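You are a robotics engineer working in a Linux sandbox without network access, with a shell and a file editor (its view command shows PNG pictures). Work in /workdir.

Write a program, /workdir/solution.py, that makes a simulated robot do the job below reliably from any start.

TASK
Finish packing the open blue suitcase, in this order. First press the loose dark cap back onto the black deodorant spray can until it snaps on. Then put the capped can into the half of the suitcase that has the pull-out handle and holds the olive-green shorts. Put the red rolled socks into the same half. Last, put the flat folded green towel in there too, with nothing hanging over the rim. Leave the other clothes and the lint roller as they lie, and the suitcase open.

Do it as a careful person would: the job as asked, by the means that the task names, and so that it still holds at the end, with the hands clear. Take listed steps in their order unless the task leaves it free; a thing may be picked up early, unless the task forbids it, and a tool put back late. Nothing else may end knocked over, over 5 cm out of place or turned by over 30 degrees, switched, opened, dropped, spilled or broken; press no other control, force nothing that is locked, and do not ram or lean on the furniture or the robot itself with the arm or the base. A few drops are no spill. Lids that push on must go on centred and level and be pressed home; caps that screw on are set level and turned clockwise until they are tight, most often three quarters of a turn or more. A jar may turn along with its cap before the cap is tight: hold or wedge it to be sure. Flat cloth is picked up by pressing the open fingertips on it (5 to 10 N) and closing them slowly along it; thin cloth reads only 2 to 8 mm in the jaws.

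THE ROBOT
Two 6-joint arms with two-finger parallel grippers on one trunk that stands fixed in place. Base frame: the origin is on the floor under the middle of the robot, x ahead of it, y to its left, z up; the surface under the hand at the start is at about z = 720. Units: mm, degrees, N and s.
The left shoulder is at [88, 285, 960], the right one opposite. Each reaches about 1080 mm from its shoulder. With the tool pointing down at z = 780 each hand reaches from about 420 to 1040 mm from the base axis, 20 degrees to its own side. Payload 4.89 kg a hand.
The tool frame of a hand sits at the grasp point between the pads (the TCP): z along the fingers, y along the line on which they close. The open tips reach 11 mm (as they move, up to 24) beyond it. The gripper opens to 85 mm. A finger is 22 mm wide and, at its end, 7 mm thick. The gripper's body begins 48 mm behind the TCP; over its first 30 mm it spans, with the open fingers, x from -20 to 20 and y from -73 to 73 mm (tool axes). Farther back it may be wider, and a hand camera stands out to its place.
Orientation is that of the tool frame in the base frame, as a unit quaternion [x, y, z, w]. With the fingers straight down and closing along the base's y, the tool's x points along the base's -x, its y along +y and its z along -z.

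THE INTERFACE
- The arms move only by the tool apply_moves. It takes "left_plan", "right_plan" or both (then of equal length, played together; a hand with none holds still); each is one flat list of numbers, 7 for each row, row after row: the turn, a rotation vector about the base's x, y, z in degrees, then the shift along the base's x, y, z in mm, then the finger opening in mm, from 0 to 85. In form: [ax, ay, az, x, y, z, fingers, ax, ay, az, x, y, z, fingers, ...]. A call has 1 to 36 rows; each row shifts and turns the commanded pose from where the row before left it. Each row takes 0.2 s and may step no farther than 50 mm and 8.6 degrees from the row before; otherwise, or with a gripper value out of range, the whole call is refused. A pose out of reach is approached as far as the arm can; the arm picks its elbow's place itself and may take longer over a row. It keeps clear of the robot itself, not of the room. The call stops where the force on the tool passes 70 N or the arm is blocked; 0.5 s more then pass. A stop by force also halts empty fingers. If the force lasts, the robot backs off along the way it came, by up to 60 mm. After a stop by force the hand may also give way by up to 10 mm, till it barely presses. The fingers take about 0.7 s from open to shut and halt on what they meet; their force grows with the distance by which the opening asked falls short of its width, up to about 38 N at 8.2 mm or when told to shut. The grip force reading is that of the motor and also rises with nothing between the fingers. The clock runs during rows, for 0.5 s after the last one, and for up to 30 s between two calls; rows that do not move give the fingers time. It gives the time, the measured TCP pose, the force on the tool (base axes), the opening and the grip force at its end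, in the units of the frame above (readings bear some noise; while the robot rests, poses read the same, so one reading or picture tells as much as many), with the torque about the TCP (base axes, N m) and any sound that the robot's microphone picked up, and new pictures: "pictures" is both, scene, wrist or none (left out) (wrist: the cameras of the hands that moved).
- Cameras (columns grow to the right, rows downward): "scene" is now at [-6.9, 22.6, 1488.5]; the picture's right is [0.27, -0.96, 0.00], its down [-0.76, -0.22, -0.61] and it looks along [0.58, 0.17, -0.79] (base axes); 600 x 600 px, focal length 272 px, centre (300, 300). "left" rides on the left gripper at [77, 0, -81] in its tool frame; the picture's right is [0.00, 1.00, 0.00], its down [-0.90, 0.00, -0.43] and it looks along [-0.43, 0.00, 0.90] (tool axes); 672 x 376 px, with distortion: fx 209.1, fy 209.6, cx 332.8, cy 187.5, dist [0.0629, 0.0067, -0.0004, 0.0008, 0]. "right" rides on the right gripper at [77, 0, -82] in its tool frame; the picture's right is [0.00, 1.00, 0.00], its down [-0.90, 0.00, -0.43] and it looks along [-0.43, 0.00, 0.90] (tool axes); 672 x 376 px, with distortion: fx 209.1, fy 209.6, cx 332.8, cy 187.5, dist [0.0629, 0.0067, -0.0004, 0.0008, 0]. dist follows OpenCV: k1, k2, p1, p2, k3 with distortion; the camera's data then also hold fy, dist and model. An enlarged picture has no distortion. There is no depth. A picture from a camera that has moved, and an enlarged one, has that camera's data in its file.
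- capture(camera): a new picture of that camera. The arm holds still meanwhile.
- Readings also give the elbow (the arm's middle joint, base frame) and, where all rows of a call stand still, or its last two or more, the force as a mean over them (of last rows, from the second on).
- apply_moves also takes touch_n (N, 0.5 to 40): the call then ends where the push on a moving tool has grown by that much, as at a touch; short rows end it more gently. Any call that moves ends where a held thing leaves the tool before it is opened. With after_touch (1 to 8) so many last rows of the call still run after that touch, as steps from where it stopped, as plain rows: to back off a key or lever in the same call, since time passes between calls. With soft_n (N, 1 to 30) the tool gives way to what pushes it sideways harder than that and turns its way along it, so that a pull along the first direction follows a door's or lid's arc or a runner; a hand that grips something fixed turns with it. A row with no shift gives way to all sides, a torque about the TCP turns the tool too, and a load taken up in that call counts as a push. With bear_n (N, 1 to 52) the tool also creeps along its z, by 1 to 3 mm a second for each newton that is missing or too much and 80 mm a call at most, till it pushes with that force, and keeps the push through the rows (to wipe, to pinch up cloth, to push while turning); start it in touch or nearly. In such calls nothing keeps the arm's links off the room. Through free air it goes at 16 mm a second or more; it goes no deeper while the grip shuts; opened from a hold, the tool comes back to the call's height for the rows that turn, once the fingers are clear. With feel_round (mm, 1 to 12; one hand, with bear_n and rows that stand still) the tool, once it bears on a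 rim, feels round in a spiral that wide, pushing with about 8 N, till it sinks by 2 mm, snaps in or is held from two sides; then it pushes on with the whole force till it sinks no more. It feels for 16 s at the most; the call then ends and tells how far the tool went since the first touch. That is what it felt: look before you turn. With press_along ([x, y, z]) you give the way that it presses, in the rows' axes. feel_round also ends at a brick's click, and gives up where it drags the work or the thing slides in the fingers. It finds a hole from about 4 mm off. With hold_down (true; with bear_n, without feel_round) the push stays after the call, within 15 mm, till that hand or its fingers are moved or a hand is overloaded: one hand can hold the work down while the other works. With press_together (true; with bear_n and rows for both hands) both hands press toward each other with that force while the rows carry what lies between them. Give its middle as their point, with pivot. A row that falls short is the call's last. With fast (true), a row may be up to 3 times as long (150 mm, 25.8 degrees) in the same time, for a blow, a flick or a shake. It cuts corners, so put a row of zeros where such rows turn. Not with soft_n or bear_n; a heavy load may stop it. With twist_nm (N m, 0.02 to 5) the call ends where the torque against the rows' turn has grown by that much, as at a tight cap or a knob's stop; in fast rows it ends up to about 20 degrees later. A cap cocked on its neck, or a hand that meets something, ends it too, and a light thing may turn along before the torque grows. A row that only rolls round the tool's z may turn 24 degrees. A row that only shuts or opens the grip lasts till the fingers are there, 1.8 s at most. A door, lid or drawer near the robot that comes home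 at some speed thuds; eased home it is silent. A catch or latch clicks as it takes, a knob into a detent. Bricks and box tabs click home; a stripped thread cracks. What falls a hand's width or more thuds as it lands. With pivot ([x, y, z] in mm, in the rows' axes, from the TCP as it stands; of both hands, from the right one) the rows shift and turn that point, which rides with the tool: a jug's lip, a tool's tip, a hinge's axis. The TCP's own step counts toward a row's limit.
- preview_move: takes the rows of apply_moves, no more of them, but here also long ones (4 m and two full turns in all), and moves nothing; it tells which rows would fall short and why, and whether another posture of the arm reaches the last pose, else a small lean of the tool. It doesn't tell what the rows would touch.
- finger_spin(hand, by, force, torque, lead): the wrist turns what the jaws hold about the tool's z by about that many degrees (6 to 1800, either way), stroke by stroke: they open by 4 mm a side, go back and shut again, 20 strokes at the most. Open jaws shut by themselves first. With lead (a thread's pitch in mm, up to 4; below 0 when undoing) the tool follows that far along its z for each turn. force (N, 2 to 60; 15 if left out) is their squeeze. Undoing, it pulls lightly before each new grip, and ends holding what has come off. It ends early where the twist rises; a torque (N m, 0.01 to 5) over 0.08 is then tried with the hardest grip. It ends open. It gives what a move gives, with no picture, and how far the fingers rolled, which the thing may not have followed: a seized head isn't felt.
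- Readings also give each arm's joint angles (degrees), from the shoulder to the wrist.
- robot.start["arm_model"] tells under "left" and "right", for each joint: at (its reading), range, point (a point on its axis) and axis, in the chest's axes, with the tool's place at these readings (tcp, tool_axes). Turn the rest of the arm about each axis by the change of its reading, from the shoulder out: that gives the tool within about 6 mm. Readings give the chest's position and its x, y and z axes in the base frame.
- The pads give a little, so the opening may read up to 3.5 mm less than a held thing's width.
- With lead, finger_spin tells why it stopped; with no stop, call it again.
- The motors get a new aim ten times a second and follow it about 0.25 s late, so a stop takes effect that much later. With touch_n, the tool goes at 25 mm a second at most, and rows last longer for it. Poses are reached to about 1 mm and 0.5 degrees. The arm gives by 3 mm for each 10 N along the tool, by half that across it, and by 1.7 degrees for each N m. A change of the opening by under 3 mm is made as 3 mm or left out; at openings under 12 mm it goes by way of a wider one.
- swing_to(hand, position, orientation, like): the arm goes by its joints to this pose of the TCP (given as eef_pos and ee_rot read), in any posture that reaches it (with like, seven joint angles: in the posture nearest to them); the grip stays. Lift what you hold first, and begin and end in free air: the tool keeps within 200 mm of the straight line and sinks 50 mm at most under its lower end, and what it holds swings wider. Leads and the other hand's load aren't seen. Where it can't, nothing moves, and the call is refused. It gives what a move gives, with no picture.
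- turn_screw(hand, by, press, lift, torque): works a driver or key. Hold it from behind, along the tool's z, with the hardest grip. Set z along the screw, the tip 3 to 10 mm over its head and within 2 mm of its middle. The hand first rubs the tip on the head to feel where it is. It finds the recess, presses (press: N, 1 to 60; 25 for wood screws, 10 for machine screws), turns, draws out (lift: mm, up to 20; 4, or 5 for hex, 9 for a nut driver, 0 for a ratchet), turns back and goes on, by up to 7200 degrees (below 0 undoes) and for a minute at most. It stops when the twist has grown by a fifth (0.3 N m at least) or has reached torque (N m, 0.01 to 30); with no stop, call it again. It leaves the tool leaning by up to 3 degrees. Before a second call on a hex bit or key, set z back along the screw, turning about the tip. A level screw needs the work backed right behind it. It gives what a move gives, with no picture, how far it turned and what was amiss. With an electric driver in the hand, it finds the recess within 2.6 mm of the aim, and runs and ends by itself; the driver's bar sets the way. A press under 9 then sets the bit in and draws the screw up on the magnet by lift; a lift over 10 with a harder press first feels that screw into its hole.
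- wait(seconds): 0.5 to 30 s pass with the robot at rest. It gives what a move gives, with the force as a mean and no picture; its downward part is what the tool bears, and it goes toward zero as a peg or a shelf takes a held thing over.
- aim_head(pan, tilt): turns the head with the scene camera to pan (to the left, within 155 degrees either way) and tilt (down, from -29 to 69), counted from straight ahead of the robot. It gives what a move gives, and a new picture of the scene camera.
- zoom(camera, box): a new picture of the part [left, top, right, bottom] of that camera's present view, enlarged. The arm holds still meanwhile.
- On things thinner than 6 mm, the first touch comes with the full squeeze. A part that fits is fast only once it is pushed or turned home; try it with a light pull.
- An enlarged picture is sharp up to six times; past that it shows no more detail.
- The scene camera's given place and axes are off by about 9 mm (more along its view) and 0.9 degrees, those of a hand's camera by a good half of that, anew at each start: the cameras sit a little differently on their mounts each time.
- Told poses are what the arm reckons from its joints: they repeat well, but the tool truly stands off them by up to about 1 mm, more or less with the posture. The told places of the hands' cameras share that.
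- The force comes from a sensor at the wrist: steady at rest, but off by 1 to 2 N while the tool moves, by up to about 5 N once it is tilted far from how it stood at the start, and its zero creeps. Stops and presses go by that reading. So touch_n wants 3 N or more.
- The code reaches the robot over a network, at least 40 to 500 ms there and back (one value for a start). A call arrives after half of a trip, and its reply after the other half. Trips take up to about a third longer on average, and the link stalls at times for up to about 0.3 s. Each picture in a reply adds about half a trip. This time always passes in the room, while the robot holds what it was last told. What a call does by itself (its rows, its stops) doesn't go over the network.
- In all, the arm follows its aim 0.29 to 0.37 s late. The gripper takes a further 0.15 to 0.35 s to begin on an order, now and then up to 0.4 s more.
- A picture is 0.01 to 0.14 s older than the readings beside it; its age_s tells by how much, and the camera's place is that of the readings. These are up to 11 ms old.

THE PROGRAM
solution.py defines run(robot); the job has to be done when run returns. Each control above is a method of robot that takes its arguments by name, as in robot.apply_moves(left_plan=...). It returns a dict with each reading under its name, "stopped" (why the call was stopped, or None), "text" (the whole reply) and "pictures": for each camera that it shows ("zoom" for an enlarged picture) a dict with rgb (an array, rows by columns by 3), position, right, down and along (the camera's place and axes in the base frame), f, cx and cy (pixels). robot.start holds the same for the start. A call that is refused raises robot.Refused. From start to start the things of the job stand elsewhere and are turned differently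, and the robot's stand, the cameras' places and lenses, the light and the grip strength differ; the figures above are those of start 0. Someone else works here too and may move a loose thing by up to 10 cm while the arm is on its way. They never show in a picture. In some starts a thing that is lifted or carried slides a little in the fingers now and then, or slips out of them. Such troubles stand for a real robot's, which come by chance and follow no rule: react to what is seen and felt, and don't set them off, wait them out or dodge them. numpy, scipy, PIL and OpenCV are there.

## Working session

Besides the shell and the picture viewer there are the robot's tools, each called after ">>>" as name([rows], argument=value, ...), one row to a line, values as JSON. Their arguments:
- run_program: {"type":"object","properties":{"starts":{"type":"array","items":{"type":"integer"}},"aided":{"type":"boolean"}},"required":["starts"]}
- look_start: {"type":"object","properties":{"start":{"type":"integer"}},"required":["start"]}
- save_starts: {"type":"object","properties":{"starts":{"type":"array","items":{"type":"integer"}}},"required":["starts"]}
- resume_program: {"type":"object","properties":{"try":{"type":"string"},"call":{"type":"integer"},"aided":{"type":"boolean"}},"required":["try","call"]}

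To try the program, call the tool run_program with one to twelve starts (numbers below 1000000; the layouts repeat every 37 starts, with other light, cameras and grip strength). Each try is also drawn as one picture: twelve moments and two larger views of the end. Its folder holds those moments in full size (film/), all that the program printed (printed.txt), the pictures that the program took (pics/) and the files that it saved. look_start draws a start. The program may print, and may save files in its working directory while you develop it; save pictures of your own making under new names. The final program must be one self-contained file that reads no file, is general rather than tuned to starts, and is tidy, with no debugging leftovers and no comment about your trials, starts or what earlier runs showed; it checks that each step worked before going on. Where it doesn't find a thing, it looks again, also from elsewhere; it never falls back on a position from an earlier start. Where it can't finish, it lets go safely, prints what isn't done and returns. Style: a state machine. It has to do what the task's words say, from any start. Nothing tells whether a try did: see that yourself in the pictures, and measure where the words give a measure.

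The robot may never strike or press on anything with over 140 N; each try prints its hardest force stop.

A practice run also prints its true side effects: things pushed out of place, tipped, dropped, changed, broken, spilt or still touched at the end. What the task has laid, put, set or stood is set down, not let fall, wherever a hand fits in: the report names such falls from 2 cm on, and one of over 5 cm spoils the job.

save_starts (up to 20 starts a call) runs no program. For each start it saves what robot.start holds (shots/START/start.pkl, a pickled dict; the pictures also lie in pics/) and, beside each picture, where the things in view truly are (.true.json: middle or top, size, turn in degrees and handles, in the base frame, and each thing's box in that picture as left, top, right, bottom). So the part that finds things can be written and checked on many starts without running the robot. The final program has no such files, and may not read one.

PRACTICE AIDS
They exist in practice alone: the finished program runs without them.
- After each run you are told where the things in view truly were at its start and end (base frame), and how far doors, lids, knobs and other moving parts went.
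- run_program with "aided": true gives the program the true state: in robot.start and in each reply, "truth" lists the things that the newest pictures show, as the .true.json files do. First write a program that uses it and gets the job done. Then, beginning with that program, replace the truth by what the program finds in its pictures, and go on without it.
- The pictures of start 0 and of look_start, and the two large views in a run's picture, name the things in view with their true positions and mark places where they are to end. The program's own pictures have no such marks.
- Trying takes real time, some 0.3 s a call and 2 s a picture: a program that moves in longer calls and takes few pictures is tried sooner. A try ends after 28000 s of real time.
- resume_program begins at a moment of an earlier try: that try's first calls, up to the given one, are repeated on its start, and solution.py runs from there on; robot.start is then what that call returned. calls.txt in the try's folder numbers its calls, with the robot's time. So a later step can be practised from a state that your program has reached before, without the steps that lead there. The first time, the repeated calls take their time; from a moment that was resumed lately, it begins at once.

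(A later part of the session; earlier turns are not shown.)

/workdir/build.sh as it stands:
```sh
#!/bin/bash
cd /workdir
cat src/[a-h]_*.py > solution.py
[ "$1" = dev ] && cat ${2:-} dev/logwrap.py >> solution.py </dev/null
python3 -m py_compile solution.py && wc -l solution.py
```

```bash
cd /workdir && cat dev/logwrap.py dev/mkinject.py dev/edit.py dev/env.py dev/data.py dev/log.py; ls runs | tail -30
```

```text
import json as _json, traceback as _tb, time as _time
_SHORT = {'deodorant can': 'can', 'lid': 'cap', 'clean rolled socks': 'socks', 'folded towel': 'towel'}
class _Logged:
    def __init__(s, robot):
        s.r = robot; s.start = robot.start; s.Refused = robot.Refused; s.n = 0; s.f = open('log.jsonl', 'w'); s.known = {}; s.t = 0; s.put('start', {}, robot.start)
    def put(s, name, kw, r):
        d = {k: v for k, v in r.items() if k not in ('pictures', 'text', 'arm_model')}
        d.update(n=s.n, call=name, kw={k: (v if not k.endswith('plan') else len(v) // 7) for k, v in kw.items()}, pics=list(r.get('pictures') or {}),
                 heard=[l for l in r['text'].splitlines() if l.startswith('heard')], state=STATE[0], notes=NOTES[:])
        del NOTES[:]; s.t = r.get('t', s.t)
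        for t in r.get('truth') or []: s.known[_SHORT.get(t['name'], t['name'])] = t
        s.f.write(_json.dumps(d, default=lambda o: np.asarray(o).tolist()) + '\n'); s.f.flush()
    def __getattr__(s, name):
        def f(**kw):
            r = getattr(s.r, name)(**kw); s.n += 1; s.put(name, kw, r); return r
        return f
STATE = ['']; NOTES = []
_run = run
def run(robot):
    L = _Logged(robot)
    for name in dir(Job):
        fn = getattr(Job, name)
        if name.upper() in State.__members__:
            def wrap(fn=fn, name=name):
                def g(self):
                    STATE[0] = name
                    try: return fn(self)
                    except Exception as e:
                        NOTES.append(f'! {type(e).__name__} {e}'); print('call', L.n, 't', L.t, end=' '); raise
                return g
            setattr(Job, name, wrap())
    def desc(name, t):
        if t is None: return 'None'
        k = L.known.get(name); sh = {id(BARE_CAN): 'bare', id(CAPPED_CAN): 'capped', id(CAP): 'cap', id(CAN_TOP): 'top'}.get(id(t.shape), '')
        return f"{sh} {t.centre.round(1).tolist()} {('up' if t.axis[2] > 0 else 'down') if t.upright else round(azimuth(t.axis))}{' flat' * int(getattr(t, 'flat', 0))}" + (f" err {(t.centre - k['centre']).round(1).tolist()}" if k else '')
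    _best = best
    def best_(picture, things, least):
        sc = sorted((fit(picture, t) for t in things), reverse=True); NOTES.append('best ' + ' '.join(f'{v:.2f}' for v in sc[:2])); return _best(picture, things, least)
    globals()['best'] = best_
    _spot = Eyes.spot
    def spot(self, name, camera, place, reach):
        t = _spot(self, name, camera, place, reach); NOTES.append(f'spot {name} {camera.name} {desc(name, t)}'); return t
    Eyes.spot = spot
    _check = Eyes.check
    def check(self, name, *a):
        d = _check(self, name, *a); NOTES.append(f'check {name} {d:.1f} {desc(name, self.seen[name])}')
        if d > 20: print('moved', name, round(d), 'call', L.n)
        return d
    Eyes.check = check
    _move = Planner.move
    def move(self, *a):
        m = _move(self, *a); NOTES.append(f'plan {m.arm.name} o{m.grip.opening} sl{m.grip.slant} room {m.room:.0f} z {m.grasp[1][:, 2].round(2).tolist()} goal {m.goal.centre.round().tolist()}'); return m
    Planner.move = move
    _cal = HandCamera.calibrate
    def cal(self, half, can):
        c = _cal(self, half, can); NOTES.append(f"calib {self.error.round(2).tolist()} {desc('can', Thing(c, UP))}"); return c
    HandCamera.calibrate = cal
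    t0 = _time.process_time()
    try: _run(L)
    finally:
        L.n += 1; L.put('end', {}, {'text': ''}); print('end', STATE[0], 't', L.t, 'calls', L.n, 'cpu', round(_time.process_time() - t0))
"""python3 dev/mkinject.py "{start: [(state, nth holding move, share), ...]}" -> tmp/inject.py"""
import sys,pickle
plans=eval(sys.argv[1]); keyed={}
for st,plan in plans.items():
    s=pickle.load(open(f'/workdir/shots/{st}/start.pkl','rb')); keyed[tuple(round(v) for v in list(s['left_eef_pos'])+list(s['right_eef_pos']))]=plan
open('/workdir/tmp/inject.py','w').write(f'''

_PLANS = {keyed!r}
_play = Arm._play; _todo = None; _count = Counter()
def _inject(self, rows, **options):
    global _todo
    if _todo is None:
        s = self.link.robot.start; here = np.array(list(s['left_eef_pos']) + list(s['right_eef_pos']))
        key = min(_PLANS, key=lambda k: np.abs(here - k).sum()); _todo = list(_PLANS[key]) if np.abs(here - key).sum() < 6 else []
    if not self.holding: _count.clear()
    elif _todo and STATE[0] == _todo[0][0]:
        _count[STATE[0]] += 1
        if _count[STATE[0]] > _todo[0][1]:
            k = max(1, round(_todo.pop(0)[2] * len(rows))); _play(self, rows[:k], **options); print('DROP at', self.place.round().tolist(), end=' ')
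            return _play(self, [[0.0] * 6 + [min(85.0, self.opening + 35.0)]] * 7 + [[0.0] * 6 + [self.opening]] * 5)
    return _play(self, rows, **options)
Arm._play = _inject
''')
def sub(p,*pairs):
    s=open('/workdir/src/'+p).read()
    for a,b in pairs:
        assert s.count(a)==1,(p,a,s.count(a)); s=s.replace(a,b)
    open('/workdir/src/'+p,'w').write(s)
def between(p,a,b,new):
    s=open('/workdir/src/'+p).read(); assert s.count(a)==1,(a,s.count(a)); i=s.index(a); j=s.index(b,i) if b else len(s)
    open('/workdir/src/'+p,'w').write(s[:i]+new+s[j:])
import sys; sys.path.insert(0,'/workdir/dev')
from data import shots,runs,loadpic
from mont import mont
import os,glob,json,time
for _n in sorted(glob.glob('/workdir/src/[a-f]_*.py')): exec(compile(open(_n).read(),_n,'exec'))
def P(s): return Picture(loadpic(s['file']))
def draw(pic,outline,col=(0,255,0),im=None,gamma=0.7):
    im=(255*(pic.rgb[:,:,::-1]/255)**gamma).astype(np.uint8).copy() if im is None else im
    for p,w in zip(pic.pixels(outline[0]).reshape(-1,2),outline[2].ravel()):
        if w>0 and abs(p).max()<5000: cv2.circle(im,(int(round(p[0]*4)),int(round(p[1]*4))),4,col,-1,cv2.LINE_AA,2)
    return im
import log as _log
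def calib(run):
    for d in _log.load(run):
        for n in d.get('notes',[]):
            if n.startswith('calib'): return np.array(json.loads(n[6:n.index(']')+1]))
    return np.zeros(6)
def half_of(s): return Half(at_height(np.array(s['truth']['suitcase']['centre'])+[1.5,-11.5,0],0),0.,-1,(np.array([-255,-86.]),np.array([-100,170.])))
def PC(s):
    pic=P(s)
    if s['cam']=='left': pic.correct(calib(s['run']))
    return pic
def aim(pic,z=750):
    h,w=pic.rgb.shape[:2]; d=np.append((np.array([w/2,h/2])-pic.middle)/pic.focal,1)@pic.frame
    return pic.position+d*(z-pic.position[2])/d[2]
def crop(pic,t,half=110,size=220,outline=True):
    im=draw(pic,t.shape.outline(t.centre,t.axis,pic.position,16)) if outline else draw(pic,(np.zeros((1,3)),0,np.zeros(1)))
    u,v=pic.pixels(t.centre).astype(int); r=int(half*pic.scale(t.centre)); im=np.pad(im,((r,r),(r,r),(0,0)))
    return cv2.resize(im[v:v+2*r,u:u+2*r],(size,size),interpolation=cv2.INTER_AREA if 2*r>size else cv2.INTER_CUBIC)
def true_can(s):
    """(thing, capped) from the truth"""
    c=np.array(s['truth']['can']['centre']); k=np.array(s['truth']['cap']['centre']); d=np.linalg.norm(k-c)
    if 60<d<76 and abs(s['truth']['can']['tilt']-s['truth']['cap']['tilt'])<8:
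        a=unit(k-c); return Thing(c+6.5*a,a,CAPPED_CAN)
    return Thing(c,UP if s['truth']['can']['tilt']<20 else heading(s['truth']['can']['yaw']+90),BARE_CAN)
def skin(pic,t,hs,angs):
    to=pic.position-t.centre; to=unit(to-(to@t.axis)*t.axis); side=np.cross(t.axis,to); a=np.radians(angs)
    return t.centre+(np.asarray(hs)[:,None,None]-t.shape.length/2)*t.axis+RADIUS*(np.cos(a)[None,:,None]*to+np.sin(a)[None,:,None]*side)
import json,glob,os,sys,cv2,numpy as np
sys.path.insert(0,'/workdir/dev')
from pic import load as loadpic
from log import load as loadlog, find
SHORT={'deodorant can':'can','lid':'cap','clean rolled socks':'socks','folded towel':'towel'}
def shots(run):
    run=find(run)
    files=[f for f in sorted(glob.glob(f'/workdir/runs/{run}/pics/*.png'),key=lambda f:int(os.path.basename(f).split('_')[0])) if not os.path.basename(f).startswith('000')]
    out=[];known={};i=0;read={}
    for d in loadlog(run):
        for t in d.get('truth') or []: known[SHORT.get(t['name'],t['name'])]=t
        if 't' in d: read=d
        if d["call"] in ("start","end"): continue
        for p in d['pics']:
            if i>=len(files): break
            f=files[i];i+=1
            assert f.endswith(p+'.png'),(f,p,d['n'])
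            out.append(dict(n=d['n'],state=d['state'],cam=d['kw'].get('camera',p),zoom=p=='zoom',file=f,truth=dict(known),read=read,run=run))
    return out
def runs(*pats): return [os.path.basename(r) for p in pats for r in sorted(glob.glob('/workdir/runs/'+p))]
if __name__=='__main__':
    for k,s in enumerate(shots(sys.argv[1])): print(k,s['n'],s['state'],s['cam'],'Z' if s['zoom'] else '',end=' | ')
import sys,json,glob
def find(run):
    return run if '_' in run else sorted(glob.glob(f'/workdir/runs/*_start{run}'))[-1].split('/')[-1]
def load(run): return [json.loads(l) for l in open(f'/workdir/runs/{find(run)}/log.jsonl')]
SHORT={'deodorant can':'can','lid':'cap','clean rolled socks':'socks','folded towel':'towel'}
def show(run,a=0,b=999,names=('can','cap'),moves=True):
    for d in load(run):
        if not a<=d['n']<=b: continue
        if d.get('notes'): print('     >',' ; '.join(d['notes']))
        if not moves or d['call']=='end': continue
        kw=d['kw']; h='right' if 'right_plan' in kw or kw.get('camera')=='right' else 'left'
        T=' '.join(f"{SHORT[t['name']]}{[int(v) for v in t['centre']]}t{t.get('tilt','')}".replace(' ','') for t in d.get('truth') or [] if SHORT.get(t['name']) in names)
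        if d['call'] in('zoom','capture'): print(d['n'],d['call'],kw['camera'],*d['heard'],T); continue
        print(d['n'],d['t'],d['state'],*(['R'] if h=='right' else []),*([] if d['call']=='apply_moves' else [d['call']]),' '.join(f'{k[:5]}={v}' for k,v in kw.items() if 'plan' not in k),str(d.get(h+'_eef_pos')).replace(' ',''),'Fz',d.get(h+'_contact_force')[2],'w',d.get(h+'_gripper_width'),(d.get('stopped') or '')[:25],*d['heard'],T)
if __name__=='__main__':
    a=sys.argv; show(a[1],int(a[2]),int(a[3]),a[4].split(',') if len(a)>4 else ('can','cap'),not(len(a)>4 and a[4]=='notes'))
012_start28
012_start3
012_start36
012_start4
012_start5
012_start6
013_start1
014_start13
014_start3
014_start36
014_start6
015_start1
015_start2
016_start100
016_start101
016_start102
016_start103
016_start104
016_start105
016_start106
016_start107
016_start108
016_start13
017_start100
018_start10
018_start11
018_start32
018_start5
018_start7
018_start9
```

```bash
cd /workdir && ./build.sh dev
```

```text
1424 solution.py
```

>>> run_program(starts=[104,200,201,202,203,204,205,206], aided=true)

```text
start 104: the program ran to its end; ended at 264 s after 116 calls; force stops 0; side effects: none; picture: runs/019_start104/film.png
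truly, at the start (base frame, mm): deodorant can middle [326.0, 187.0, 797.0], turned -122.0 degrees; suitcase middle [561.0, -84.0, 780.0], turned -90.0 degrees; clean rolled socks middle [750.0, 170.0, 748.0]; folded towel middle [402.0, 700.0, 725.0], its own corners [[507.0, 851.0, 723.0], [499.0, 849.0, 729.0], [500.0, 551.0, 728.0], [503.0, 553.0, 723.0]], 53% lying open; lint roller middle [506.0, 258.0, 745.0], turned -86.0 degrees; grey lint roller roll middle [582.0, 263.0, 748.0], turned to -0.7 degrees (shut 0.0, open 360.0); dirt-bike t-shirt middle [589.0, 377.0, 726.0], its own corners (two of the hem, then the upper outer ends) [[279.0, 322.0, 731.0], [278.0, 319.0, 727.0], [778.0, 345.0, 725.0], [758.0, 472.0, 732.0]], the middle of its top edge [858.0, 423.0, 722.0], 51% lying open; baggage label middle [578.0, 117.0, 816.0], its own corners [[547.0, 116.0, 794.0], [618.0, 119.0, 798.0], [587.0, 117.0, 829.0], [564.0, 117.0, 835.0]], 24% lying open; lid middle [400.0, 160.0, 741.0], turned -90.0 degrees; third lock dial middle [407.0, 102.0, 782.0], turned to 252.0 degrees (shut 0.0, open 324.0); second lock dial middle [393.0, 102.0, 782.0], turned to 72.0 degrees (shut 0.0, open 324.0); first lock dial middle [378.0, 102.0, 782.0], turned to 144.0 degrees (shut 0.0, open 324.0); olive shorts middle [381.0, -56.0, 770.0], its own corners (two of the hem, then the upper outer ends) [[308.0, 61.0, 792.0], [308.0, -157.0, 756.0], [466.0, -134.0, 747.0], [423.0, 76.0, 747.0]], the middle of its top edge [424.0, -55.0, 747.0], 27% lying open; suitcase pull handle middle [457.0, -98.0, 734.0], slid to 0.0 (shut 0.0, open 400.0)
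truly, at the end (base frame, mm): deodorant can middle [746.0, -116.0, 770.0], turned -180.0 degrees; suitcase middle [561.0, -84.0, 780.0], turned -90.0 degrees; clean rolled socks middle [741.0, 29.0, 774.0]; folded towel middle [605.0, -83.0, 758.0], its own corners [[680.0, 53.0, 749.0], [666.0, 77.0, 749.0], [724.0, -211.0, 749.0], [673.0, -149.0, 749.0]], 43% lying open; lock-side suitcase hook middle [405.0, -710.0, 815.0], turned to 90.0 degrees (shut 0.0, open 90.0); suitcase lid middle [562.0, -503.0, 750.0], turned to 180.0 degrees (shut 0.0, open 180.0); wheel-side suitcase hook middle [760.0, -710.0, 815.0], turned to 90.0 degrees (shut 0.0, open 90.0)
truly, parts that move: grey lint roller roll turns from 0 (shut) to 360 (open) degrees: -0.7 at the start, -0.7 to -0.7 on the way, -0.7 at the end; third lock dial turns from 0 (shut) to 324 (open) degrees: 252 at the start, 252 to 252 on the way, 252 at the end; second lock dial turns from 0 (shut) to 324 (open) degrees: 72 at the start, 72 to 72 on the way, 72 at the end; first lock dial turns from 0 (shut) to 324 (open) degrees: 144 at the start, 144 to 144 on the way, 144 at the end; suitcase pull handle slides from 0 (shut) to 400 (open) mm: 0 at the start, 0 to 0 on the way, 0 at the end; suitcase lid turns from 0 (shut) to 180 (open) degrees: 180 at the start, 180 to 180 on the way, 180 at the end; pull handle release button slides from 0 (shut) to 4 (open) mm: -0 at the start, -0 to -0 on the way, -0 at the end; back right wheel turns from 0 (shut) to 360 (open) degrees: 0 at the start, 0 to 0 on the way, 0 at the end
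call 56 t 111.8 PACK_CAN: the can slipped out of the fingers
end inspect t 263.4 calls 117 cpu 12

start 200: the program ran to its end; ended at 278 s after 118 calls; force stops 0; side effects: none; picture: runs/019_start200/film.png
truly, at the start (base frame, mm): deodorant can middle [324.0, 185.0, 797.0], turned 180.0 degrees; suitcase middle [562.0, -84.0, 780.0], turned -90.0 degrees; clean rolled socks middle [750.0, 170.0, 748.0]; folded towel middle [402.0, 700.0, 725.0], its own corners [[507.0, 852.0, 723.0], [499.0, 849.0, 729.0], [500.0, 551.0, 728.0], [503.0, 553.0, 723.0]], 53% lying open; lint roller middle [505.0, 258.0, 745.0], turned -86.0 degrees; dirt-bike t-shirt middle [589.0, 377.0, 726.0], its own corners (two of the hem, then the upper outer ends) [[279.0, 322.0, 731.0], [278.0, 319.0, 727.0], [778.0, 345.0, 725.0], [758.0, 472.0, 732.0]], the middle of its top edge [858.0, 424.0, 722.0], 51% lying open; grey lint roller roll middle [582.0, 263.0, 748.0], turned to -0.7 degrees (shut 0.0, open 360.0); baggage label middle [578.0, 118.0, 816.0], its own corners [[547.0, 117.0, 794.0], [618.0, 119.0, 798.0], [587.0, 118.0, 829.0], [564.0, 117.0, 835.0]], 24% lying open; olive shorts middle [381.0, -56.0, 770.0], its own corners (two of the hem, then the upper outer ends) [[308.0, 61.0, 792.0], [308.0, -157.0, 756.0], [466.0, -134.0, 747.0], [423.0, 76.0, 747.0]], the middle of its top edge [424.0, -55.0, 747.0], 27% lying open; suitcase pull handle middle [457.0, -98.0, 734.0], slid to 0.0 (shut 0.0, open 400.0); lid middle [400.0, 160.0, 741.0], turned -90.0 degrees; third lock dial middle [407.0, 102.0, 782.0], turned to 252.0 degrees (shut 0.0, open 324.0); second lock dial middle [392.0, 102.0, 782.0], turned to 72.0 degrees (shut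 0.0, open 324.0); first lock dial middle [378.0, 102.0, 782.0], turned to 144.0 degrees (shut 0.0, open 324.0)
truly, at the end (base frame, mm): deodorant can middle [737.0, -115.0, 770.0], turned 0.0 degrees; suitcase middle [562.0, -84.0, 780.0], turned -90.0 degrees; clean rolled socks middle [742.0, 30.0, 774.0]; folded towel middle [608.0, -82.0, 762.0], its own corners [[697.0, 34.0, 749.0], [692.0, 65.0, 749.0], [643.0, -203.0, 781.0], [659.0, -181.0, 749.0]], 39% lying open; lock-side suitcase hook middle [405.0, -710.0, 815.0], turned to 90.0 degrees (shut 0.0, open 90.0); suitcase lid middle [562.0, -503.0, 750.0], turned to 180.0 degrees (shut 0.0, open 180.0); wheel-side suitcase hook middle [760.0, -710.0, 815.0], turned to 90.0 degrees (shut 0.0, open 90.0)
truly, parts that move: grey lint roller roll turns from 0 (shut) to 360 (open) degrees: -0.7 at the start, -0.7 to -0.7 on the way, -0.7 at the end; suitcase pull handle slides from 0 (shut) to 400 (open) mm: 0 at the start, 0 to 0 on the way, 0 at the end; third lock dial turns from 0 (shut) to 324 (open) degrees: 252 at the start, 252 to 252 on the way, 252 at the end; second lock dial turns from 0 (shut) to 324 (open) degrees: 72 at the start, 72 to 72 on the way, 72 at the end; first lock dial turns from 0 (shut) to 324 (open) degrees: 144 at the start, 144 to 144 on the way, 144 at the end; suitcase lid turns from 0 (shut) to 180 (open) degrees: 180 at the start, 180 to 180 on the way, 180 at the end; pull handle release button slides from 0 (shut) to 4 (open) mm: -0 at the start, -0 to -0 on the way, -0 at the end; lid inner wheel turns from 0 (shut) to 360 (open) degrees: 0 at the start, 0 to 0 on the way, 0 at the end
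call 57 t 123.4 PACK_CAN: the can slipped out of the fingers
end inspect t 278.1 calls 119 cpu 12

start 201: the program ran to its end; ended at 254 s after 101 calls; force stops 0; side effects: none; picture: runs/019_start201/film.png
truly, at the start (base frame, mm): deodorant can middle [327.0, 141.0, 797.0], turned 82.0 degrees; suitcase middle [561.0, -134.0, 780.0], turned -90.0 degrees; clean rolled socks middle [750.0, 120.0, 748.0]; folded towel middle [402.0, 650.0, 725.0], its own corners [[507.0, 801.0, 723.0], [499.0, 799.0, 729.0], [500.0, 501.0, 728.0], [503.0, 503.0, 723.0]], 53% lying open; baggage label middle [578.0, 67.0, 816.0], its own corners [[547.0, 66.0, 794.0], [618.0, 69.0, 798.0], [587.0, 67.0, 829.0], [564.0, 67.0, 835.0]], 24% lying open; lint roller middle [505.0, 208.0, 745.0], turned -86.0 degrees; grey lint roller roll middle [582.0, 213.0, 748.0], turned to -0.7 degrees (shut 0.0, open 360.0); olive shorts middle [381.0, -106.0, 770.0], its own corners (two of the hem, then the upper outer ends) [[308.0, 11.0, 792.0], [308.0, -207.0, 756.0], [466.0, -184.0, 747.0], [423.0, 26.0, 747.0]], the middle of its top edge [424.0, -105.0, 747.0], 27% lying open; third lock dial middle [407.0, 52.0, 782.0], turned to 252.0 degrees (shut 0.0, open 324.0); dirt-bike t-shirt middle [589.0, 327.0, 726.0], its own corners (two of the hem, then the upper outer ends) [[279.0, 272.0, 731.0], [278.0, 269.0, 727.0], [778.0, 295.0, 725.0], [758.0, 422.0, 732.0]], the middle of its top edge [858.0, 373.0, 722.0], 51% lying open; suitcase pull handle middle [457.0, -148.0, 734.0], slid to 0.0 (shut 0.0, open 400.0); second lock dial middle [393.0, 52.0, 782.0], turned to 72.0 degrees (shut 0.0, open 324.0); first lock dial middle [378.0, 52.0, 782.0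], turned to 144.0 degrees (shut 0.0, open 324.0); lid middle [400.0, 110.0, 741.0], turned -90.0 degrees
truly, at the end (base frame, mm): deodorant can middle [735.0, -176.0, 770.0], turned 0.0 degrees; suitcase middle [562.0, -134.0, 780.0], turned -90.0 degrees; clean rolled socks middle [740.0, -35.0, 774.0]; folded towel middle [598.0, -153.0, 759.0], its own corners [[696.0, -55.0, 749.0], [676.0, 5.0, 749.0], [718.0, -242.0, 749.0], [665.0, -202.0, 749.0]], 41% lying open; lock-side suitcase hook middle [405.0, -760.0, 815.0], turned to 90.0 degrees (shut 0.0, open 90.0); suitcase lid middle [562.0, -553.0, 750.0], turned to 180.0 degrees (shut 0.0, open 180.0)
truly, parts that move: grey lint roller roll turns from 0 (shut) to 360 (open) degrees: -0.7 at the start, -0.7 to -0.7 on the way, -0.7 at the end; third lock dial turns from 0 (shut) to 324 (open) degrees: 252 at the start, 252 to 252 on the way, 252 at the end; suitcase pull handle slides from 0 (shut) to 400 (open) mm: 0 at the start, 0 to 0 on the way, 0 at the end; second lock dial turns from 0 (shut) to 324 (open) degrees: 72 at the start, 72 to 72 on the way, 72 at the end; first lock dial turns from 0 (shut) to 324 (open) degrees: 144 at the start, 144 to 144 on the way, 144 at the end; suitcase lid turns from 0 (shut) to 180 (open) degrees: 180 at the start, 180 to 180 on the way, 180 at the end; pull handle release button slides from 0 (shut) to 4 (open) mm: -0 at the start, -0 to -0 on the way, -0 at the end; lid inner wheel turns from 0 (shut) to 360 (open) degrees: 0 at the start, 0 to 0 on the way, 0 at the end
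end inspect t 254.2 calls 102 cpu 9

start 202: the program ran to its end; ended at 224 s after 101 calls; force stops 0; side effects: none; picture: runs/019_start202/film.png
truly, at the start (base frame, mm): deodorant can middle [336.0, 170.0, 797.0], turned -168.0 degrees; suitcase middle [612.0, -84.0, 780.0], turned -90.0 degrees; clean rolled socks middle [800.0, 170.0, 748.0]; folded towel middle [452.0, 700.0, 725.0], its own corners [[557.0, 852.0, 723.0], [549.0, 849.0, 729.0], [550.0, 551.0, 728.0], [553.0, 553.0, 723.0]], 53% lying open; baggage label middle [628.0, 118.0, 816.0], its own corners [[597.0, 117.0, 794.0], [668.0, 119.0, 798.0], [637.0, 118.0, 829.0], [614.0, 117.0, 835.0]], 24% lying open; olive shorts middle [431.0, -56.0, 770.0], its own corners (two of the hem, then the upper outer ends) [[358.0, 61.0, 792.0], [358.0, -157.0, 756.0], [516.0, -134.0, 747.0], [473.0, 76.0, 747.0]], the middle of its top edge [474.0, -55.0, 747.0], 27% lying open; suitcase pull handle middle [507.0, -98.0, 734.0], slid to 0.0 (shut 0.0, open 400.0); lint roller middle [555.0, 258.0, 745.0], turned -86.0 degrees; grey lint roller roll middle [632.0, 263.0, 748.0], turned to -0.7 degrees (shut 0.0, open 360.0); dirt-bike t-shirt middle [639.0, 377.0, 726.0], its own corners (two of the hem, then the upper outer ends) [[329.0, 322.0, 731.0], [328.0, 319.0, 727.0], [828.0, 345.0, 725.0], [808.0, 472.0, 732.0]], the middle of its top edge [908.0, 424.0, 722.0], 51% lying open; lid middle [450.0, 160.0, 741.0], turned -90.0 degrees; pull handle release button middle [325.0, -98.0, 734.0], slid to -0.0 (shut 0.0, open 4.0)
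truly, at the end (base frame, mm): deodorant can middle [782.0, -119.0, 770.0], turned 0.0 degrees; suitcase middle [612.0, -84.0, 780.0], turned -90.0 degrees; clean rolled socks middle [789.0, 28.0, 774.0]; folded towel middle [650.0, -92.0, 760.0], its own corners [[674.0, 7.0, 749.0], [728.0, 63.0, 749.0], [701.0, -125.0, 755.0], [720.0, -137.0, 749.0]], 38% lying open; lock-side suitcase hook middle [455.0, -710.0, 815.0], turned to 90.0 degrees (shut 0.0, open 90.0); suitcase lid middle [612.0, -503.0, 750.0], turned to 180.0 degrees (shut 0.0, open 180.0)
truly, parts that move: suitcase pull handle slides from 0 (shut) to 400 (open) mm: 0 at the start, 0 to 0 on the way, 0 at the end; grey lint roller roll turns from 0 (shut) to 360 (open) degrees: -0.7 at the start, -0.7 to -0.7 on the way, -0.7 at the end; pull handle release button slides from 0 (shut) to 4 (open) mm: -0 at the start, -0 to -0 on the way, -0 at the end; suitcase lid turns from 0 (shut) to 180 (open) degrees: 180 at the start, 180 to 180 on the way, 180 at the end; first lock dial turns from 0 (shut) to 324 (open) degrees: 144 at the start, 144 to 144 on the way, 144 at the end; second lock dial turns from 0 (shut) to 324 (open) degrees: 72 at the start, 72 to 72 on the way, 72 at the end; third lock dial turns from 0 (shut) to 324 (open) degrees: 252 at the start, 252 to 252 on the way, 252 at the end; back right wheel turns from 0 (shut) to 360 (open) degrees: 0 at the start, 0 to 0 on the way, 0 at the end
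end inspect t 223.9 calls 102 cpu 9

start 203: the program ran to its end; ended at 213 s after 99 calls; force stops 0; side effects: none; picture: runs/019_start203/film.png
truly, at the start (base frame, mm): deodorant can middle [240.0, 181.0, 797.0], turned 174.0 degrees; suitcase middle [511.0, -84.0, 780.0], turned -90.0 degrees; clean rolled socks middle [700.0, 170.0, 748.0]; folded towel middle [352.0, 700.0, 725.0], its own corners [[457.0, 851.0, 723.0], [449.0, 849.0, 729.0], [450.0, 551.0, 728.0], [453.0, 553.0, 723.0]], 53% lying open; baggage label middle [528.0, 117.0, 816.0], its own corners [[497.0, 116.0, 794.0], [568.0, 119.0, 798.0], [537.0, 117.0, 829.0], [514.0, 117.0, 835.0]], 24% lying open; olive shorts middle [331.0, -56.0, 770.0], its own corners (two of the hem, then the upper outer ends) [[258.0, 61.0, 792.0], [258.0, -157.0, 756.0], [416.0, -134.0, 747.0], [373.0, 76.0, 747.0]], the middle of its top edge [374.0, -55.0, 747.0], 27% lying open; third lock dial middle [357.0, 102.0, 782.0], turned to 252.0 degrees (shut 0.0, open 324.0); second lock dial middle [343.0, 102.0, 782.0], turned to 72.0 degrees (shut 0.0, open 324.0); first lock dial middle [328.0, 102.0, 782.0], turned to 144.0 degrees (shut 0.0, open 324.0); suitcase pull handle middle [407.0, -98.0, 734.0], slid to 0.0 (shut 0.0, open 400.0); dirt-bike t-shirt middle [539.0, 377.0, 726.0], its own corners (two of the hem, then the upper outer ends) [[229.0, 322.0, 731.0], [228.0, 319.0, 727.0], [728.0, 345.0, 725.0], [708.0, 472.0, 732.0]], the middle of its top edge [808.0, 423.0, 722.0], 51% lying open
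truly, at the end (base frame, mm): deodorant can middle [688.0, -120.0, 770.0], turned -1.0 degrees; suitcase middle [512.0, -84.0, 780.0], turned -90.0 degrees; clean rolled socks middle [693.0, 25.0, 774.0]; folded towel middle [540.0, -79.0, 756.0], its own corners [[633.0, 36.0, 749.0], [630.0, 79.0, 749.0], [663.0, -209.0, 749.0], [611.0, -153.0, 749.0]], 50% lying open; lock-side suitcase hook middle [355.0, -710.0, 815.0], turned to 90.0 degrees (shut 0.0, open 90.0); suitcase lid middle [512.0, -503.0, 750.0], turned to 180.0 degrees (shut 0.0, open 180.0); wheel-side suitcase hook middle [710.0, -711.0, 815.0], turned to 90.0 degrees (shut 0.0, open 90.0)
truly, parts that move: third lock dial turns from 0 (shut) to 324 (open) degrees: 252 at the start, 252 to 252 on the way, 252 at the end; second lock dial turns from 0 (shut) to 324 (open) degrees: 72 at the start, 72 to 72 on the way, 72 at the end; first lock dial turns from 0 (shut) to 324 (open) degrees: 144 at the start, 144 to 144 on the way, 144 at the end; suitcase pull handle slides from 0 (shut) to 400 (open) mm: 0 at the start, 0 to 0 on the way, 0 at the end; suitcase lid turns from 0 (shut) to 180 (open) degrees: 180 at the start, 180 to 180 on the way, 180 at the end; pull handle release button slides from 0 (shut) to 4 (open) mm: -0 at the start, -0 to -0 on the way, -0 at the end; grey lint roller roll turns from 0 (shut) to 360 (open) degrees: -0.7 at the start, -0.7 to -0.7 on the way, -0.7 at the end; back left castor turns from 0 (shut) to 360 (open) degrees: 2.3 at the start, 2.3 to 2.4 on the way, 2.4 at the end
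end inspect t 212.9 calls 100 cpu 9

start 204: the program ran to its end; ended at 287 s after 116 calls; force stops 0; side effects: none; picture: runs/019_start204/film.png
truly, at the start (base frame, mm): deodorant can middle [286.0, 184.0, 797.0], turned -72.0 degrees; suitcase middle [561.0, -84.0, 780.0], turned -90.0 degrees; clean rolled socks middle [750.0, 170.0, 748.0]; folded towel middle [402.0, 700.0, 725.0], its own corners [[507.0, 851.0, 723.0], [499.0, 849.0, 729.0], [500.0, 551.0, 728.0], [503.0, 553.0, 723.0]], 53% lying open; baggage label middle [578.0, 117.0, 816.0], its own corners [[547.0, 116.0, 794.0], [618.0, 119.0, 798.0], [587.0, 117.0, 829.0], [564.0, 117.0, 835.0]], 24% lying open; olive shorts middle [381.0, -56.0, 770.0], its own corners (two of the hem, then the upper outer ends) [[308.0, 61.0, 792.0], [308.0, -157.0, 756.0], [466.0, -134.0, 747.0], [423.0, 76.0, 747.0]], the middle of its top edge [424.0, -55.0, 747.0], 27% lying open; third lock dial middle [407.0, 102.0, 782.0], turned to 252.0 degrees (shut 0.0, open 324.0); second lock dial middle [393.0, 102.0, 782.0], turned to 72.0 degrees (shut 0.0, open 324.0); suitcase pull handle middle [457.0, -98.0, 734.0], slid to 0.0 (shut 0.0, open 400.0); dirt-bike t-shirt middle [589.0, 377.0, 726.0], its own corners (two of the hem, then the upper outer ends) [[279.0, 322.0, 731.0], [278.0, 319.0, 727.0], [778.0, 345.0, 725.0], [758.0, 472.0, 732.0]], the middle of its top edge [858.0, 423.0, 722.0], 51% lying open; lid middle [400.0, 160.0, 741.0], turned -90.0 degrees; pull handle release button middle [275.0, -98.0, 734.0], slid to -0.0 (shut 0.0, open 4.0); flower-print t-shirt middle [766.0, 710.0, 739.0], its own corners (two of the hem, then the upper outer ends) [[791.0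, 747.0, 727.0], [638.0, 786.0, 761.0], [675.0, 667.0, 742.0], [923.0, 737.0, 732.0]], the middle of its top edge [910.0, 647.0, 722.0], 22% lying open; grey lint roller roll middle [582.0, 263.0, 748.0], turned to -0.7 degrees (shut 0.0, open 360.0)
truly, at the end (base frame, mm): deodorant can middle [737.0, -103.0, 770.0], turned 1.0 degrees; suitcase middle [561.0, -84.0, 780.0], turned -90.0 degrees; clean rolled socks middle [739.0, 28.0, 774.0]; folded towel middle [587.0, -79.0, 754.0], its own corners [[641.0, 80.0, 749.0], [673.0, 40.0, 749.0], [706.0, -197.0, 755.0], [698.0, -211.0, 749.0]], 48% lying open; lock-side suitcase hook middle [405.0, -710.0, 815.0], turned to 90.0 degrees (shut 0.0, open 90.0); suitcase lid middle [562.0, -503.0, 750.0], turned to 180.0 degrees (shut 0.0, open 180.0); wheel-side suitcase hook middle [760.0, -710.0, 815.0], turned to 90.0 degrees (shut 0.0, open 90.0)
truly, parts that move: third lock dial turns from 0 (shut) to 324 (open) degrees: 252 at the start, 252 to 252 on the way, 252 at the end; second lock dial turns from 0 (shut) to 324 (open) degrees: 72 at the start, 72 to 72 on the way, 72 at the end; suitcase pull handle slides from 0 (shut) to 400 (open) mm: 0 at the start, 0 to 0 on the way, 0 at the end; pull handle release button slides from 0 (shut) to 4 (open) mm: -0 at the start, -0 to -0 on the way, -0 at the end; grey lint roller roll turns from 0 (shut) to 360 (open) degrees: -0.7 at the start, -0.7 to -0.7 on the way, -0.7 at the end; suitcase lid turns from 0 (shut) to 180 (open) degrees: 180 at the start, 180 to 180 on the way, 180 at the end; first lock dial turns from 0 (shut) to 324 (open) degrees: 144 at the start, 144 to 144 on the way, 144 at the end; back left castor turns from 0 (shut) to 360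 (open) degrees: 2.3 at the start, 2.3 to 2.7 on the way, 2.7 at the end
call 57 t 126.7 PACK_CAN: the can slipped out of the fingers
end inspect t 286.6 calls 117 cpu 12

start 205: the program ran to its end; ended at 272 s after 113 calls; force stops 0; side effects: none; picture: runs/019_start205/film.png
truly, at the start (base frame, mm): deodorant can middle [321.0, 135.0, 797.0], turned -88.0 degrees; suitcase middle [562.0, -134.0, 780.0], turned -90.0 degrees; clean rolled socks middle [750.0, 120.0, 748.0]; folded towel middle [402.0, 650.0, 725.0], its own corners [[507.0, 802.0, 723.0], [499.0, 799.0, 729.0], [500.0, 501.0, 728.0], [503.0, 503.0, 723.0]], 53% lying open; baggage label middle [578.0, 68.0, 816.0], its own corners [[547.0, 67.0, 794.0], [618.0, 69.0, 798.0], [587.0, 68.0, 829.0], [564.0, 67.0, 835.0]], 24% lying open; olive shorts middle [381.0, -106.0, 770.0], its own corners (two of the hem, then the upper outer ends) [[308.0, 11.0, 792.0], [308.0, -207.0, 756.0], [466.0, -184.0, 747.0], [423.0, 26.0, 747.0]], the middle of its top edge [424.0, -105.0, 747.0], 27% lying open; suitcase pull handle middle [457.0, -148.0, 734.0], slid to 0.0 (shut 0.0, open 400.0); third lock dial middle [407.0, 52.0, 782.0], turned to 252.0 degrees (shut 0.0, open 324.0); second lock dial middle [392.0, 52.0, 782.0], turned to 72.0 degrees (shut 0.0, open 324.0); first lock dial middle [378.0, 52.0, 782.0], turned to 144.0 degrees (shut 0.0, open 324.0); dirt-bike t-shirt middle [589.0, 327.0, 726.0], its own corners (two of the hem, then the upper outer ends) [[279.0, 272.0, 731.0], [278.0, 269.0, 727.0], [778.0, 295.0, 725.0], [758.0, 422.0, 732.0]], the middle of its top edge [858.0, 374.0, 722.0], 51% lying open; grey lint roller roll middle [582.0, 213.0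, 748.0], turned to -0.7 degrees (shut 0.0, open 360.0); lint roller middle [505.0, 208.0, 745.0], turned -86.0 degrees
truly, at the end (base frame, mm): deodorant can middle [728.0, -167.0, 770.0], turned 179.0 degrees; suitcase middle [562.0, -134.0, 780.0], turned -90.0 degrees; clean rolled socks middle [759.0, -24.0, 774.0]; folded towel middle [574.0, -132.0, 759.0], its own corners [[641.0, -59.0, 749.0], [679.0, 12.0, 749.0], [691.0, -204.0, 749.0], [499.0, -213.0, 749.0]], 42% lying open; lock-side suitcase hook middle [405.0, -760.0, 815.0], turned to 90.0 degrees (shut 0.0, open 90.0); suitcase lid middle [562.0, -553.0, 750.0], turned to 180.0 degrees (shut 0.0, open 180.0)
truly, parts that move: suitcase pull handle slides from 0 (shut) to 400 (open) mm: 0 at the start, 0 to 0 on the way, 0 at the end; third lock dial turns from 0 (shut) to 324 (open) degrees: 252 at the start, 252 to 252 on the way, 252 at the end; second lock dial turns from 0 (shut) to 324 (open) degrees: 72 at the start, 72 to 72 on the way, 72 at the end; first lock dial turns from 0 (shut) to 324 (open) degrees: 144 at the start, 144 to 144 on the way, 144 at the end; grey lint roller roll turns from 0 (shut) to 360 (open) degrees: -0.7 at the start, -0.7 to -0.7 on the way, -0.7 at the end; suitcase lid turns from 0 (shut) to 180 (open) degrees: 180 at the start, 180 to 180 on the way, 180 at the end; pull handle release button slides from 0 (shut) to 4 (open) mm: -0 at the start, -0 to -0 on the way, -0 at the end; back left castor turns from 0 (shut) to 360 (open) degrees: 2.2 at the start, 2.2 to 2.3 on the way, 2.3 at the end
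call 14 t 25.6 SURVEY: the can's top was not seen where the can had stood
end inspect t 271.7 calls 114 cpu 15

start 206: the program ran to its end; ended at 324 s after 130 calls; force stops 0; side effects: none; picture: runs/019_start206/film.png
truly, at the start (base frame, mm): deodorant can middle [273.0, 69.0, 797.0], turned 175.0 degrees; suitcase middle [561.0, -184.0, 780.0], turned -90.0 degrees; clean rolled socks middle [750.0, 70.0, 748.0]; folded towel middle [402.0, 600.0, 725.0], its own corners [[507.0, 751.0, 723.0], [499.0, 749.0, 729.0], [500.0, 451.0, 728.0], [503.0, 453.0, 723.0]], 53% lying open; baggage label middle [578.0, 17.0, 816.0], its own corners [[547.0, 16.0, 794.0], [618.0, 19.0, 798.0], [587.0, 17.0, 829.0], [564.0, 17.0, 835.0]], 24% lying open; grey lint roller roll middle [582.0, 163.0, 748.0], turned to -0.7 degrees (shut 0.0, open 360.0); lint roller middle [505.0, 158.0, 745.0], turned -86.0 degrees; dirt-bike t-shirt middle [589.0, 277.0, 726.0], its own corners (two of the hem, then the upper outer ends) [[279.0, 222.0, 731.0], [278.0, 219.0, 727.0], [778.0, 245.0, 725.0], [758.0, 372.0, 732.0]], the middle of its top edge [858.0, 323.0, 722.0], 51% lying open; olive shorts middle [381.0, -156.0, 770.0], its own corners (two of the hem, then the upper outer ends) [[308.0, -39.0, 792.0], [308.0, -257.0, 756.0], [466.0, -234.0, 747.0], [423.0, -24.0, 747.0]], the middle of its top edge [424.0, -155.0, 747.0], 27% lying open; suitcase pull handle middle [457.0, -198.0, 734.0], slid to 0.0 (shut 0.0, open 400.0); lid middle [400.0, 60.0, 741.0], turned -90.0 degrees; pull handle release button middle [275.0, -198.0, 734.0], slid to -0.0 (shut 0.0, open 4.0)
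truly, at the end (base frame, mm): deodorant can middle [739.0, -226.0, 770.0], turned 0.0 degrees; suitcase middle [561.0, -184.0, 780.0], turned -90.0 degrees; clean rolled socks middle [738.0, -84.0, 774.0]; folded towel middle [572.0, -191.0, 759.0], its own corners [[662.0, -97.0, 749.0], [680.0, -46.0, 749.0], [703.0, -287.0, 749.0], [580.0, -298.0, 749.0]], 45% lying open; lock-side suitcase hook middle [405.0, -810.0, 815.0], turned to 90.0 degrees (shut 0.0, open 90.0); suitcase lid middle [562.0, -603.0, 750.0], turned to 180.0 degrees (shut 0.0, open 180.0)
truly, parts that move: grey lint roller roll turns from 0 (shut) to 360 (open) degrees: -0.7 at the start, -0.7 to -0.7 on the way, -0.7 at the end; suitcase pull handle slides from 0 (shut) to 400 (open) mm: 0 at the start, 0 to 0 on the way, 0 at the end; pull handle release button slides from 0 (shut) to 4 (open) mm: -0 at the start, -0 to -0 on the way, -0 at the end; suitcase lid turns from 0 (shut) to 180 (open) degrees: 180 at the start, 180 to 180 on the way, 180 at the end; first lock dial turns from 0 (shut) to 324 (open) degrees: 144 at the start, 144 to 144 on the way, 144 at the end; second lock dial turns from 0 (shut) to 324 (open) degrees: 72 at the start, 72 to 72 on the way, 72 at the end; third lock dial turns from 0 (shut) to 324 (open) degrees: 252 at the start, 252 to 252 on the way, 252 at the end; back right wheel turns from 0 (shut) to 360 (open) degrees: 0 at the start, 0 to 0 on the way, 0 at the end
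call 55 t 121.2 PACK_CAN: the can slipped out of the fingers
call 70 t 159.9 PACK_CAN: the can slipped out of the fingers
end inspect t 323.8 calls 131 cpu 14
```

```bash
cd /workdir; for s in 104 200 204 206; do echo "== $s"; python3 dev/log.py $s 50 60 can; done; echo == 206b; python3 dev/log.py 206 61 73 can;  echo == 205; python3 dev/log.py 205 0 28 can,cap
```

```text
== 104
50 zoom left can[323,188,797]t0
     > best 0.80 0.34 ; check can 2.8 capped [320.4, 187.4, 803.5] up err [-2.6, -0.6, 6.5]
51 96.4 pack_can touch=4.0 [365.0,223.1,864.9] Fz 0.8 w 84.9  can[323,188,797]t0
52 zoom left can[323,188,797]t0
     > best 0.81 0.25 ; check can 0.7 capped [319.8, 186.9, 803.5] up err [-3.2, -1.1, 6.5]
53 101.2 pack_can touch=4.0 [319.1,187.6,804.2] Fz 1.3 w 84.9  can[323,188,797]t0
54 102.9 pack_can  [319.2,187.6,804.3] Fz 1.5 w 47.6  can[322,189,797]t1
55 105.6 pack_can  [429.0,188.2,1008.2] Fz -0.7 w 47.1  can[432,191,1000]t0
56 111.8 pack_can  [631.0,-6.4,964.2] Fz 1.9 w 32.9 stopped in row 27 (left h heard: thud can[554,-59,770]t90
     > ! Slipped the can slipped out of the fingers
57 113.3 pack_can  [631.1,-6.4,964.2] Fz 1.9 w 47.6  can[506,-86,770]t90
58 114.4 pack_can  [631.1,-6.4,964.2] Fz 1.8 w 47.6  can[505,-86,770]t90
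59 116.1 size_up  [630.3,-54.6,967.4] Fz 1.0 w 85.1  can[505,-86,770]t90
60 zoom left can[505,-86,770]t90
== 200
50 zoom left can[324,185,797]t0
     > best 0.78 0.31 ; check can 1.9 capped [321.1, 184.4, 803.5] up err [-2.9, -0.6, 6.5]
51 104.2 pack_can touch=4.0 [358.1,227.5,865.3] Fz -2.2 w 85.2  can[324,185,797]t0
52 zoom left can[324,185,797]t0
     > best 0.75 0.30 ; check can 1.2 capped [320.4, 183.5, 803.5] up err [-3.6, -1.5, 6.5]
53 109.4 pack_can touch=4.0 [320.3,182.5,804.4] Fz -1.8 w 85.2  can[324,185,797]t0
54 111.5 pack_can  [320.4,182.7,803.9] Fz -1.6 w 47.6  can[323,186,797]t0
55 114.3 pack_can  [430.6,183.8,1008.7] Fz -4.0 w 47.6  can[433,187,1002]t0
56 121.3 pack_can  [620.5,1.8,958.0] Fz -2.3 w 47.6  can[621,-4,962]t90
57 123.4 pack_can  [734.5,-108.2,952.9] Fz -1.6 w 32.4 stopped in row 7 (left ha heard: thud, thud can[742,-87,770]t90
     > ! Slipped the can slipped out of the fingers
58 125.0 pack_can  [734.7,-108.3,952.6] Fz -1.4 w 47.6  can[787,-89,770]t90
59 126.2 pack_can  [734.6,-108.1,955.3] Fz -1.2 w 47.6  can[787,-89,770]t90
60 128.5 size_up  [710.0,-150.3,967.6] Fz -0.1 w 85.2  can[787,-89,770]t90
== 204
     > best 0.86 0.38 ; spot can left capped [284.6, 183.5, 803.5] up err [-0.4, -0.5, 6.5] ; plan left o85.0 sl65.0 room 41 z [-0.69, -0.58, -0.42] goal [734.0, -110.0, 770.0]
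50 107.1 pack_can  [327.6,219.4,945.3] Fz -4.1 w 84.8  can[285,184,797]t0
51 zoom left can[285,184,797]t0
     > best 0.81 0.35 ; check can 3.1 capped [282.2, 181.5, 803.5] up err [-2.8, -2.5, 6.5]
52 112.5 pack_can touch=4.0 [325.9,217.8,865.2] Fz -4.6 w 84.8  can[285,184,797]t0
53 zoom left can[285,184,797]t0
     > best 0.78 0.29 ; check can 1.4 capped [281.0, 180.8, 803.5] up err [-4.0, -3.2, 6.5]
54 117.9 pack_can touch=4.0 [282.0,180.3,804.1] Fz -4.2 w 84.8  can[285,184,797]t0
55 120.1 pack_can  [282.2,180.4,804.2] Fz -3.7 w 47.2  can[286,183,797]t0
56 123.0 pack_can  [391.8,180.2,1008.3] Fz -6.3 w 47.2  can[396,183,1001]t0
57 126.7 pack_can  [603.5,0.2,994.7] Fz -3.1 w 33.2 stopped in row 14 (left h heard: thud, thud can[539,-83,770]t90
     > ! Slipped the can slipped out of the fingers
58 128.4 pack_can  [603.4,0.3,994.7] Fz -3.1 w 48.0  can[539,-83,770]t90
59 129.8 pack_can  [603.4,0.3,994.7] Fz -2.9 w 48.0  can[539,-83,770]t90
60 132.9 size_up  [645.7,-23.0,968.1] Fz 0.4 w 85.2  can[539,-83,770]t90
== 206
50 zoom left can[276,69,797]t0
     > best 0.81 0.28 ; check can 1.0 capped [277.3, 67.9, 803.5] up err [1.3, -1.1, 6.5]
51 111.4 pack_can touch=4.0 [320.6,101.9,865.7] Fz 1.0 w 85.1  can[276,69,797]t0
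52 zoom left can[276,69,797]t0
     > best 0.80 0.27 ; check can 1.3 capped [276.3, 67.0, 803.5] up err [0.3, -2.0, 6.5]
53 116.8 pack_can touch=4.0 [276.2,65.6,802.9] Fz 1.1 w 85.1  can[276,69,797]t0
54 118.8 pack_can  [276.3,65.8,803.0] Fz 1.1 w 47.2  can[277,67,797]t0
55 121.2 pack_can  [358.7,66.0,967.1] Fz 0.7 w 32.4 stopped in row 8 (left ha can[304,60,797]t1
     > ! Slipped the can slipped out of the fingers
56 122.9 pack_can  [358.7,66.0,967.0] Fz 0.4 w 47.5  can[303,59,797]t0
57 124.2 pack_can  [358.7,65.9,967.0] Fz 0.3 w 47.5  can[303,59,797]t0
58 127.7 size_up  [404.8,67.4,967.6] Fz 0.1 w 85.1  can[303,59,797]t0
59 zoom left can[303,59,797]t0
     > best 0.72 0.18 ; spot can left capped [305.3, 57.9, 803.5] up err [2.3, -1.1, 6.5]
60 130.3 size_up  [350.8,58.5,967.0] Fz -0.5 w 85.1  can[303,59,797]t0
== 206b
61 zoom left can[303,59,797]t0
     > best 0.95 0.28 ; spot can left capped [305.1, 57.9, 803.5] up err [2.1, -1.1, 6.5] ; plan left o85.0 sl65.0 room 25 z [-0.58, -0.69, -0.42] goal [734.0, -220.0, 770.0]
62 135.2 pack_can  [340.1,99.3,945.6] Fz 1.0 w 85.1  can[303,59,797]t0
63 zoom left can[303,59,797]t0
     > best 0.82 0.39 ; check can 0.6 capped [304.6, 58.0, 803.5] up err [1.6, -1.0, 6.5]
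64 140.5 pack_can touch=4.0 [340.0,99.4,865.0] Fz 1.3 w 85.1  can[303,59,797]t0
65 zoom left can[303,59,797]t0
     > best 0.77 0.29 ; check can 1.7 capped [303.6, 56.6, 803.5] up err [0.6, -2.4, 6.5]
66 145.9 pack_can touch=4.0 [304.4,56.5,804.2] Fz 1.0 w 85.1  can[303,59,797]t0
67 147.8 pack_can  [303.8,56.8,804.3] Fz 1.0 w 47.5  can[304,57,797]t0
68 150.7 pack_can  [414.1,56.6,1008.2] Fz -0.6 w 47.2  can[413,57,970]t0
69 158.2 pack_can  [612.3,-115.2,957.7] Fz -1.1 w 47.2  can[612,-152,957]t90
70 159.9 pack_can  [694.2,-185.6,955.8] Fz 0.3 w 33.1 stopped in row 5 (left ha heard: thud, thud can[654,-179,770]t90
     > ! Slipped the can slipped out of the fingers
71 161.6 pack_can  [694.0,-186.0,956.1] Fz -0.6 w 48.1  can[654,-179,770]t90
72 162.9 pack_can  [693.9,-186.0,956.1] Fz -0.7 w 48.1  can[654,-179,770]t90
73 166.0 size_up  [655.1,-208.8,966.8] Fz -0.7 w 85.1  can[654,-179,770]t90
== 205
0 0.0  start  [525.8,382.8,1158.4] Fz 0.0 w 85.1  can[321,135,797]t0
1 2.2 survey  [429.4,639.4,1100.3] Fz 0.5 w 85.1  can[321,135,797]t0
2 5.6 survey R  [430.0,-640.4,1100.1] Fz -0.2 w 85.1  can[321,135,797]t0
3 zoom scene can[321,135,797]t0
4 zoom scene can[321,135,797]t0
     > best 0.76 0.61 ; spot can scene bare [327.3, 135.2, 797.0] up err [6.3, 0.2, 0.0]
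5 12.2 survey  [338.1,89.9,968.5] Fz 0.4 w 85.1  can[321,135,797]t0 cap[400,110,741]t0
6 zoom left can[321,135,797]t0 cap[400,110,741]t0
     > best 0.55 0.36 ; best 0.55 0.36 ; spot can left bare [318.3, 131.2, 797.0] up err [-2.7, -3.8, 0.0]
7 16.4 survey  [279.4,65.4,1010.2] Fz 0.0 w 85.1  can[321,135,797]t0 cap[400,110,741]t0
8 zoom left can[321,135,797]t0 cap[400,110,741]t0
     > best 0.89 0.43
9 20.5 survey  [275.8,151.3,945.4] Fz 0.5 w 85.1  can[321,135,797]t0 cap[400,110,741]t0
10 zoom left can[321,135,797]t0 cap[400,110,741]t0
     > best 0.65 0.30
11 22.8 survey  [395.5,199.7,945.3] Fz 0.3 w 85.1  can[321,135,797]t0 cap[400,110,741]t0
12 zoom left can[321,135,797]t0 cap[400,110,741]t0
     > best 0.69 0.36
13 25.6 survey  [294.2,24.6,945.4] Fz 0.6 w 85.1  can[321,135,797]t0 cap[400,110,741]t0
14 zoom left can[321,135,797]t0 cap[400,110,741]t0
     > best 0.45 0.32 ; ! Failed the can's top was not seen where the can had stood
15 27.4 survey  [294.5,24.7,955.2] Fz 0.0 w 85.1  can[321,135,797]t0 cap[400,110,741]t0
16 31.4 survey  [429.6,639.7,1100.4] Fz 0.2 w 85.1  can[321,135,797]t0
17 zoom scene can[321,135,797]t0
18 36.2 survey  [329.5,85.5,968.7] Fz 0.8 w 85.1  can[321,135,797]t0 cap[400,110,741]t0
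19 zoom left can[321,135,797]t0 cap[400,110,741]t0
     > best 0.60 0.33 ; best 0.60 0.35 ; spot can left bare [317.8, 129.6, 797.0] up err [-3.2, -5.4, 0.0]
20 42.6 survey  [251.3,92.8,1009.9] Fz 0.0 w 85.1  can[321,135,797]t0 cap[400,110,741]t0
21 zoom left can[321,135,797]t0 cap[400,110,741]t0
     > best 0.88 0.46
22 46.7 survey  [289.1,171.8,945.1] Fz 0.6 w 85.1  can[321,135,797]t0 cap[400,110,741]t0
23 zoom left can[321,135,797]t0 cap[400,110,741]t0
     > best 0.57 0.47
24 49.0 survey  [416.4,152.9,944.6] Fz 0.3 w 85.1  can[321,135,797]t0 cap[400,110,741]t0
25 zoom left can[321,135,797]t0 cap[400,110,741]t0
     > best 0.56 0.24
26 51.8 survey  [241.9,51.7,945.9] Fz 0.8 w 85.1  can[321,135,797]t0 cap[400,110,741]t0
27 zoom left can[321,135,797]t0 cap[400,110,741]t0
     > best 0.56 0.37
28 56.0 survey  [380.3,173.0,940.5] Fz 0.2 w 85.1  can[321,135,797]t0 cap[400,110,741]t0
```

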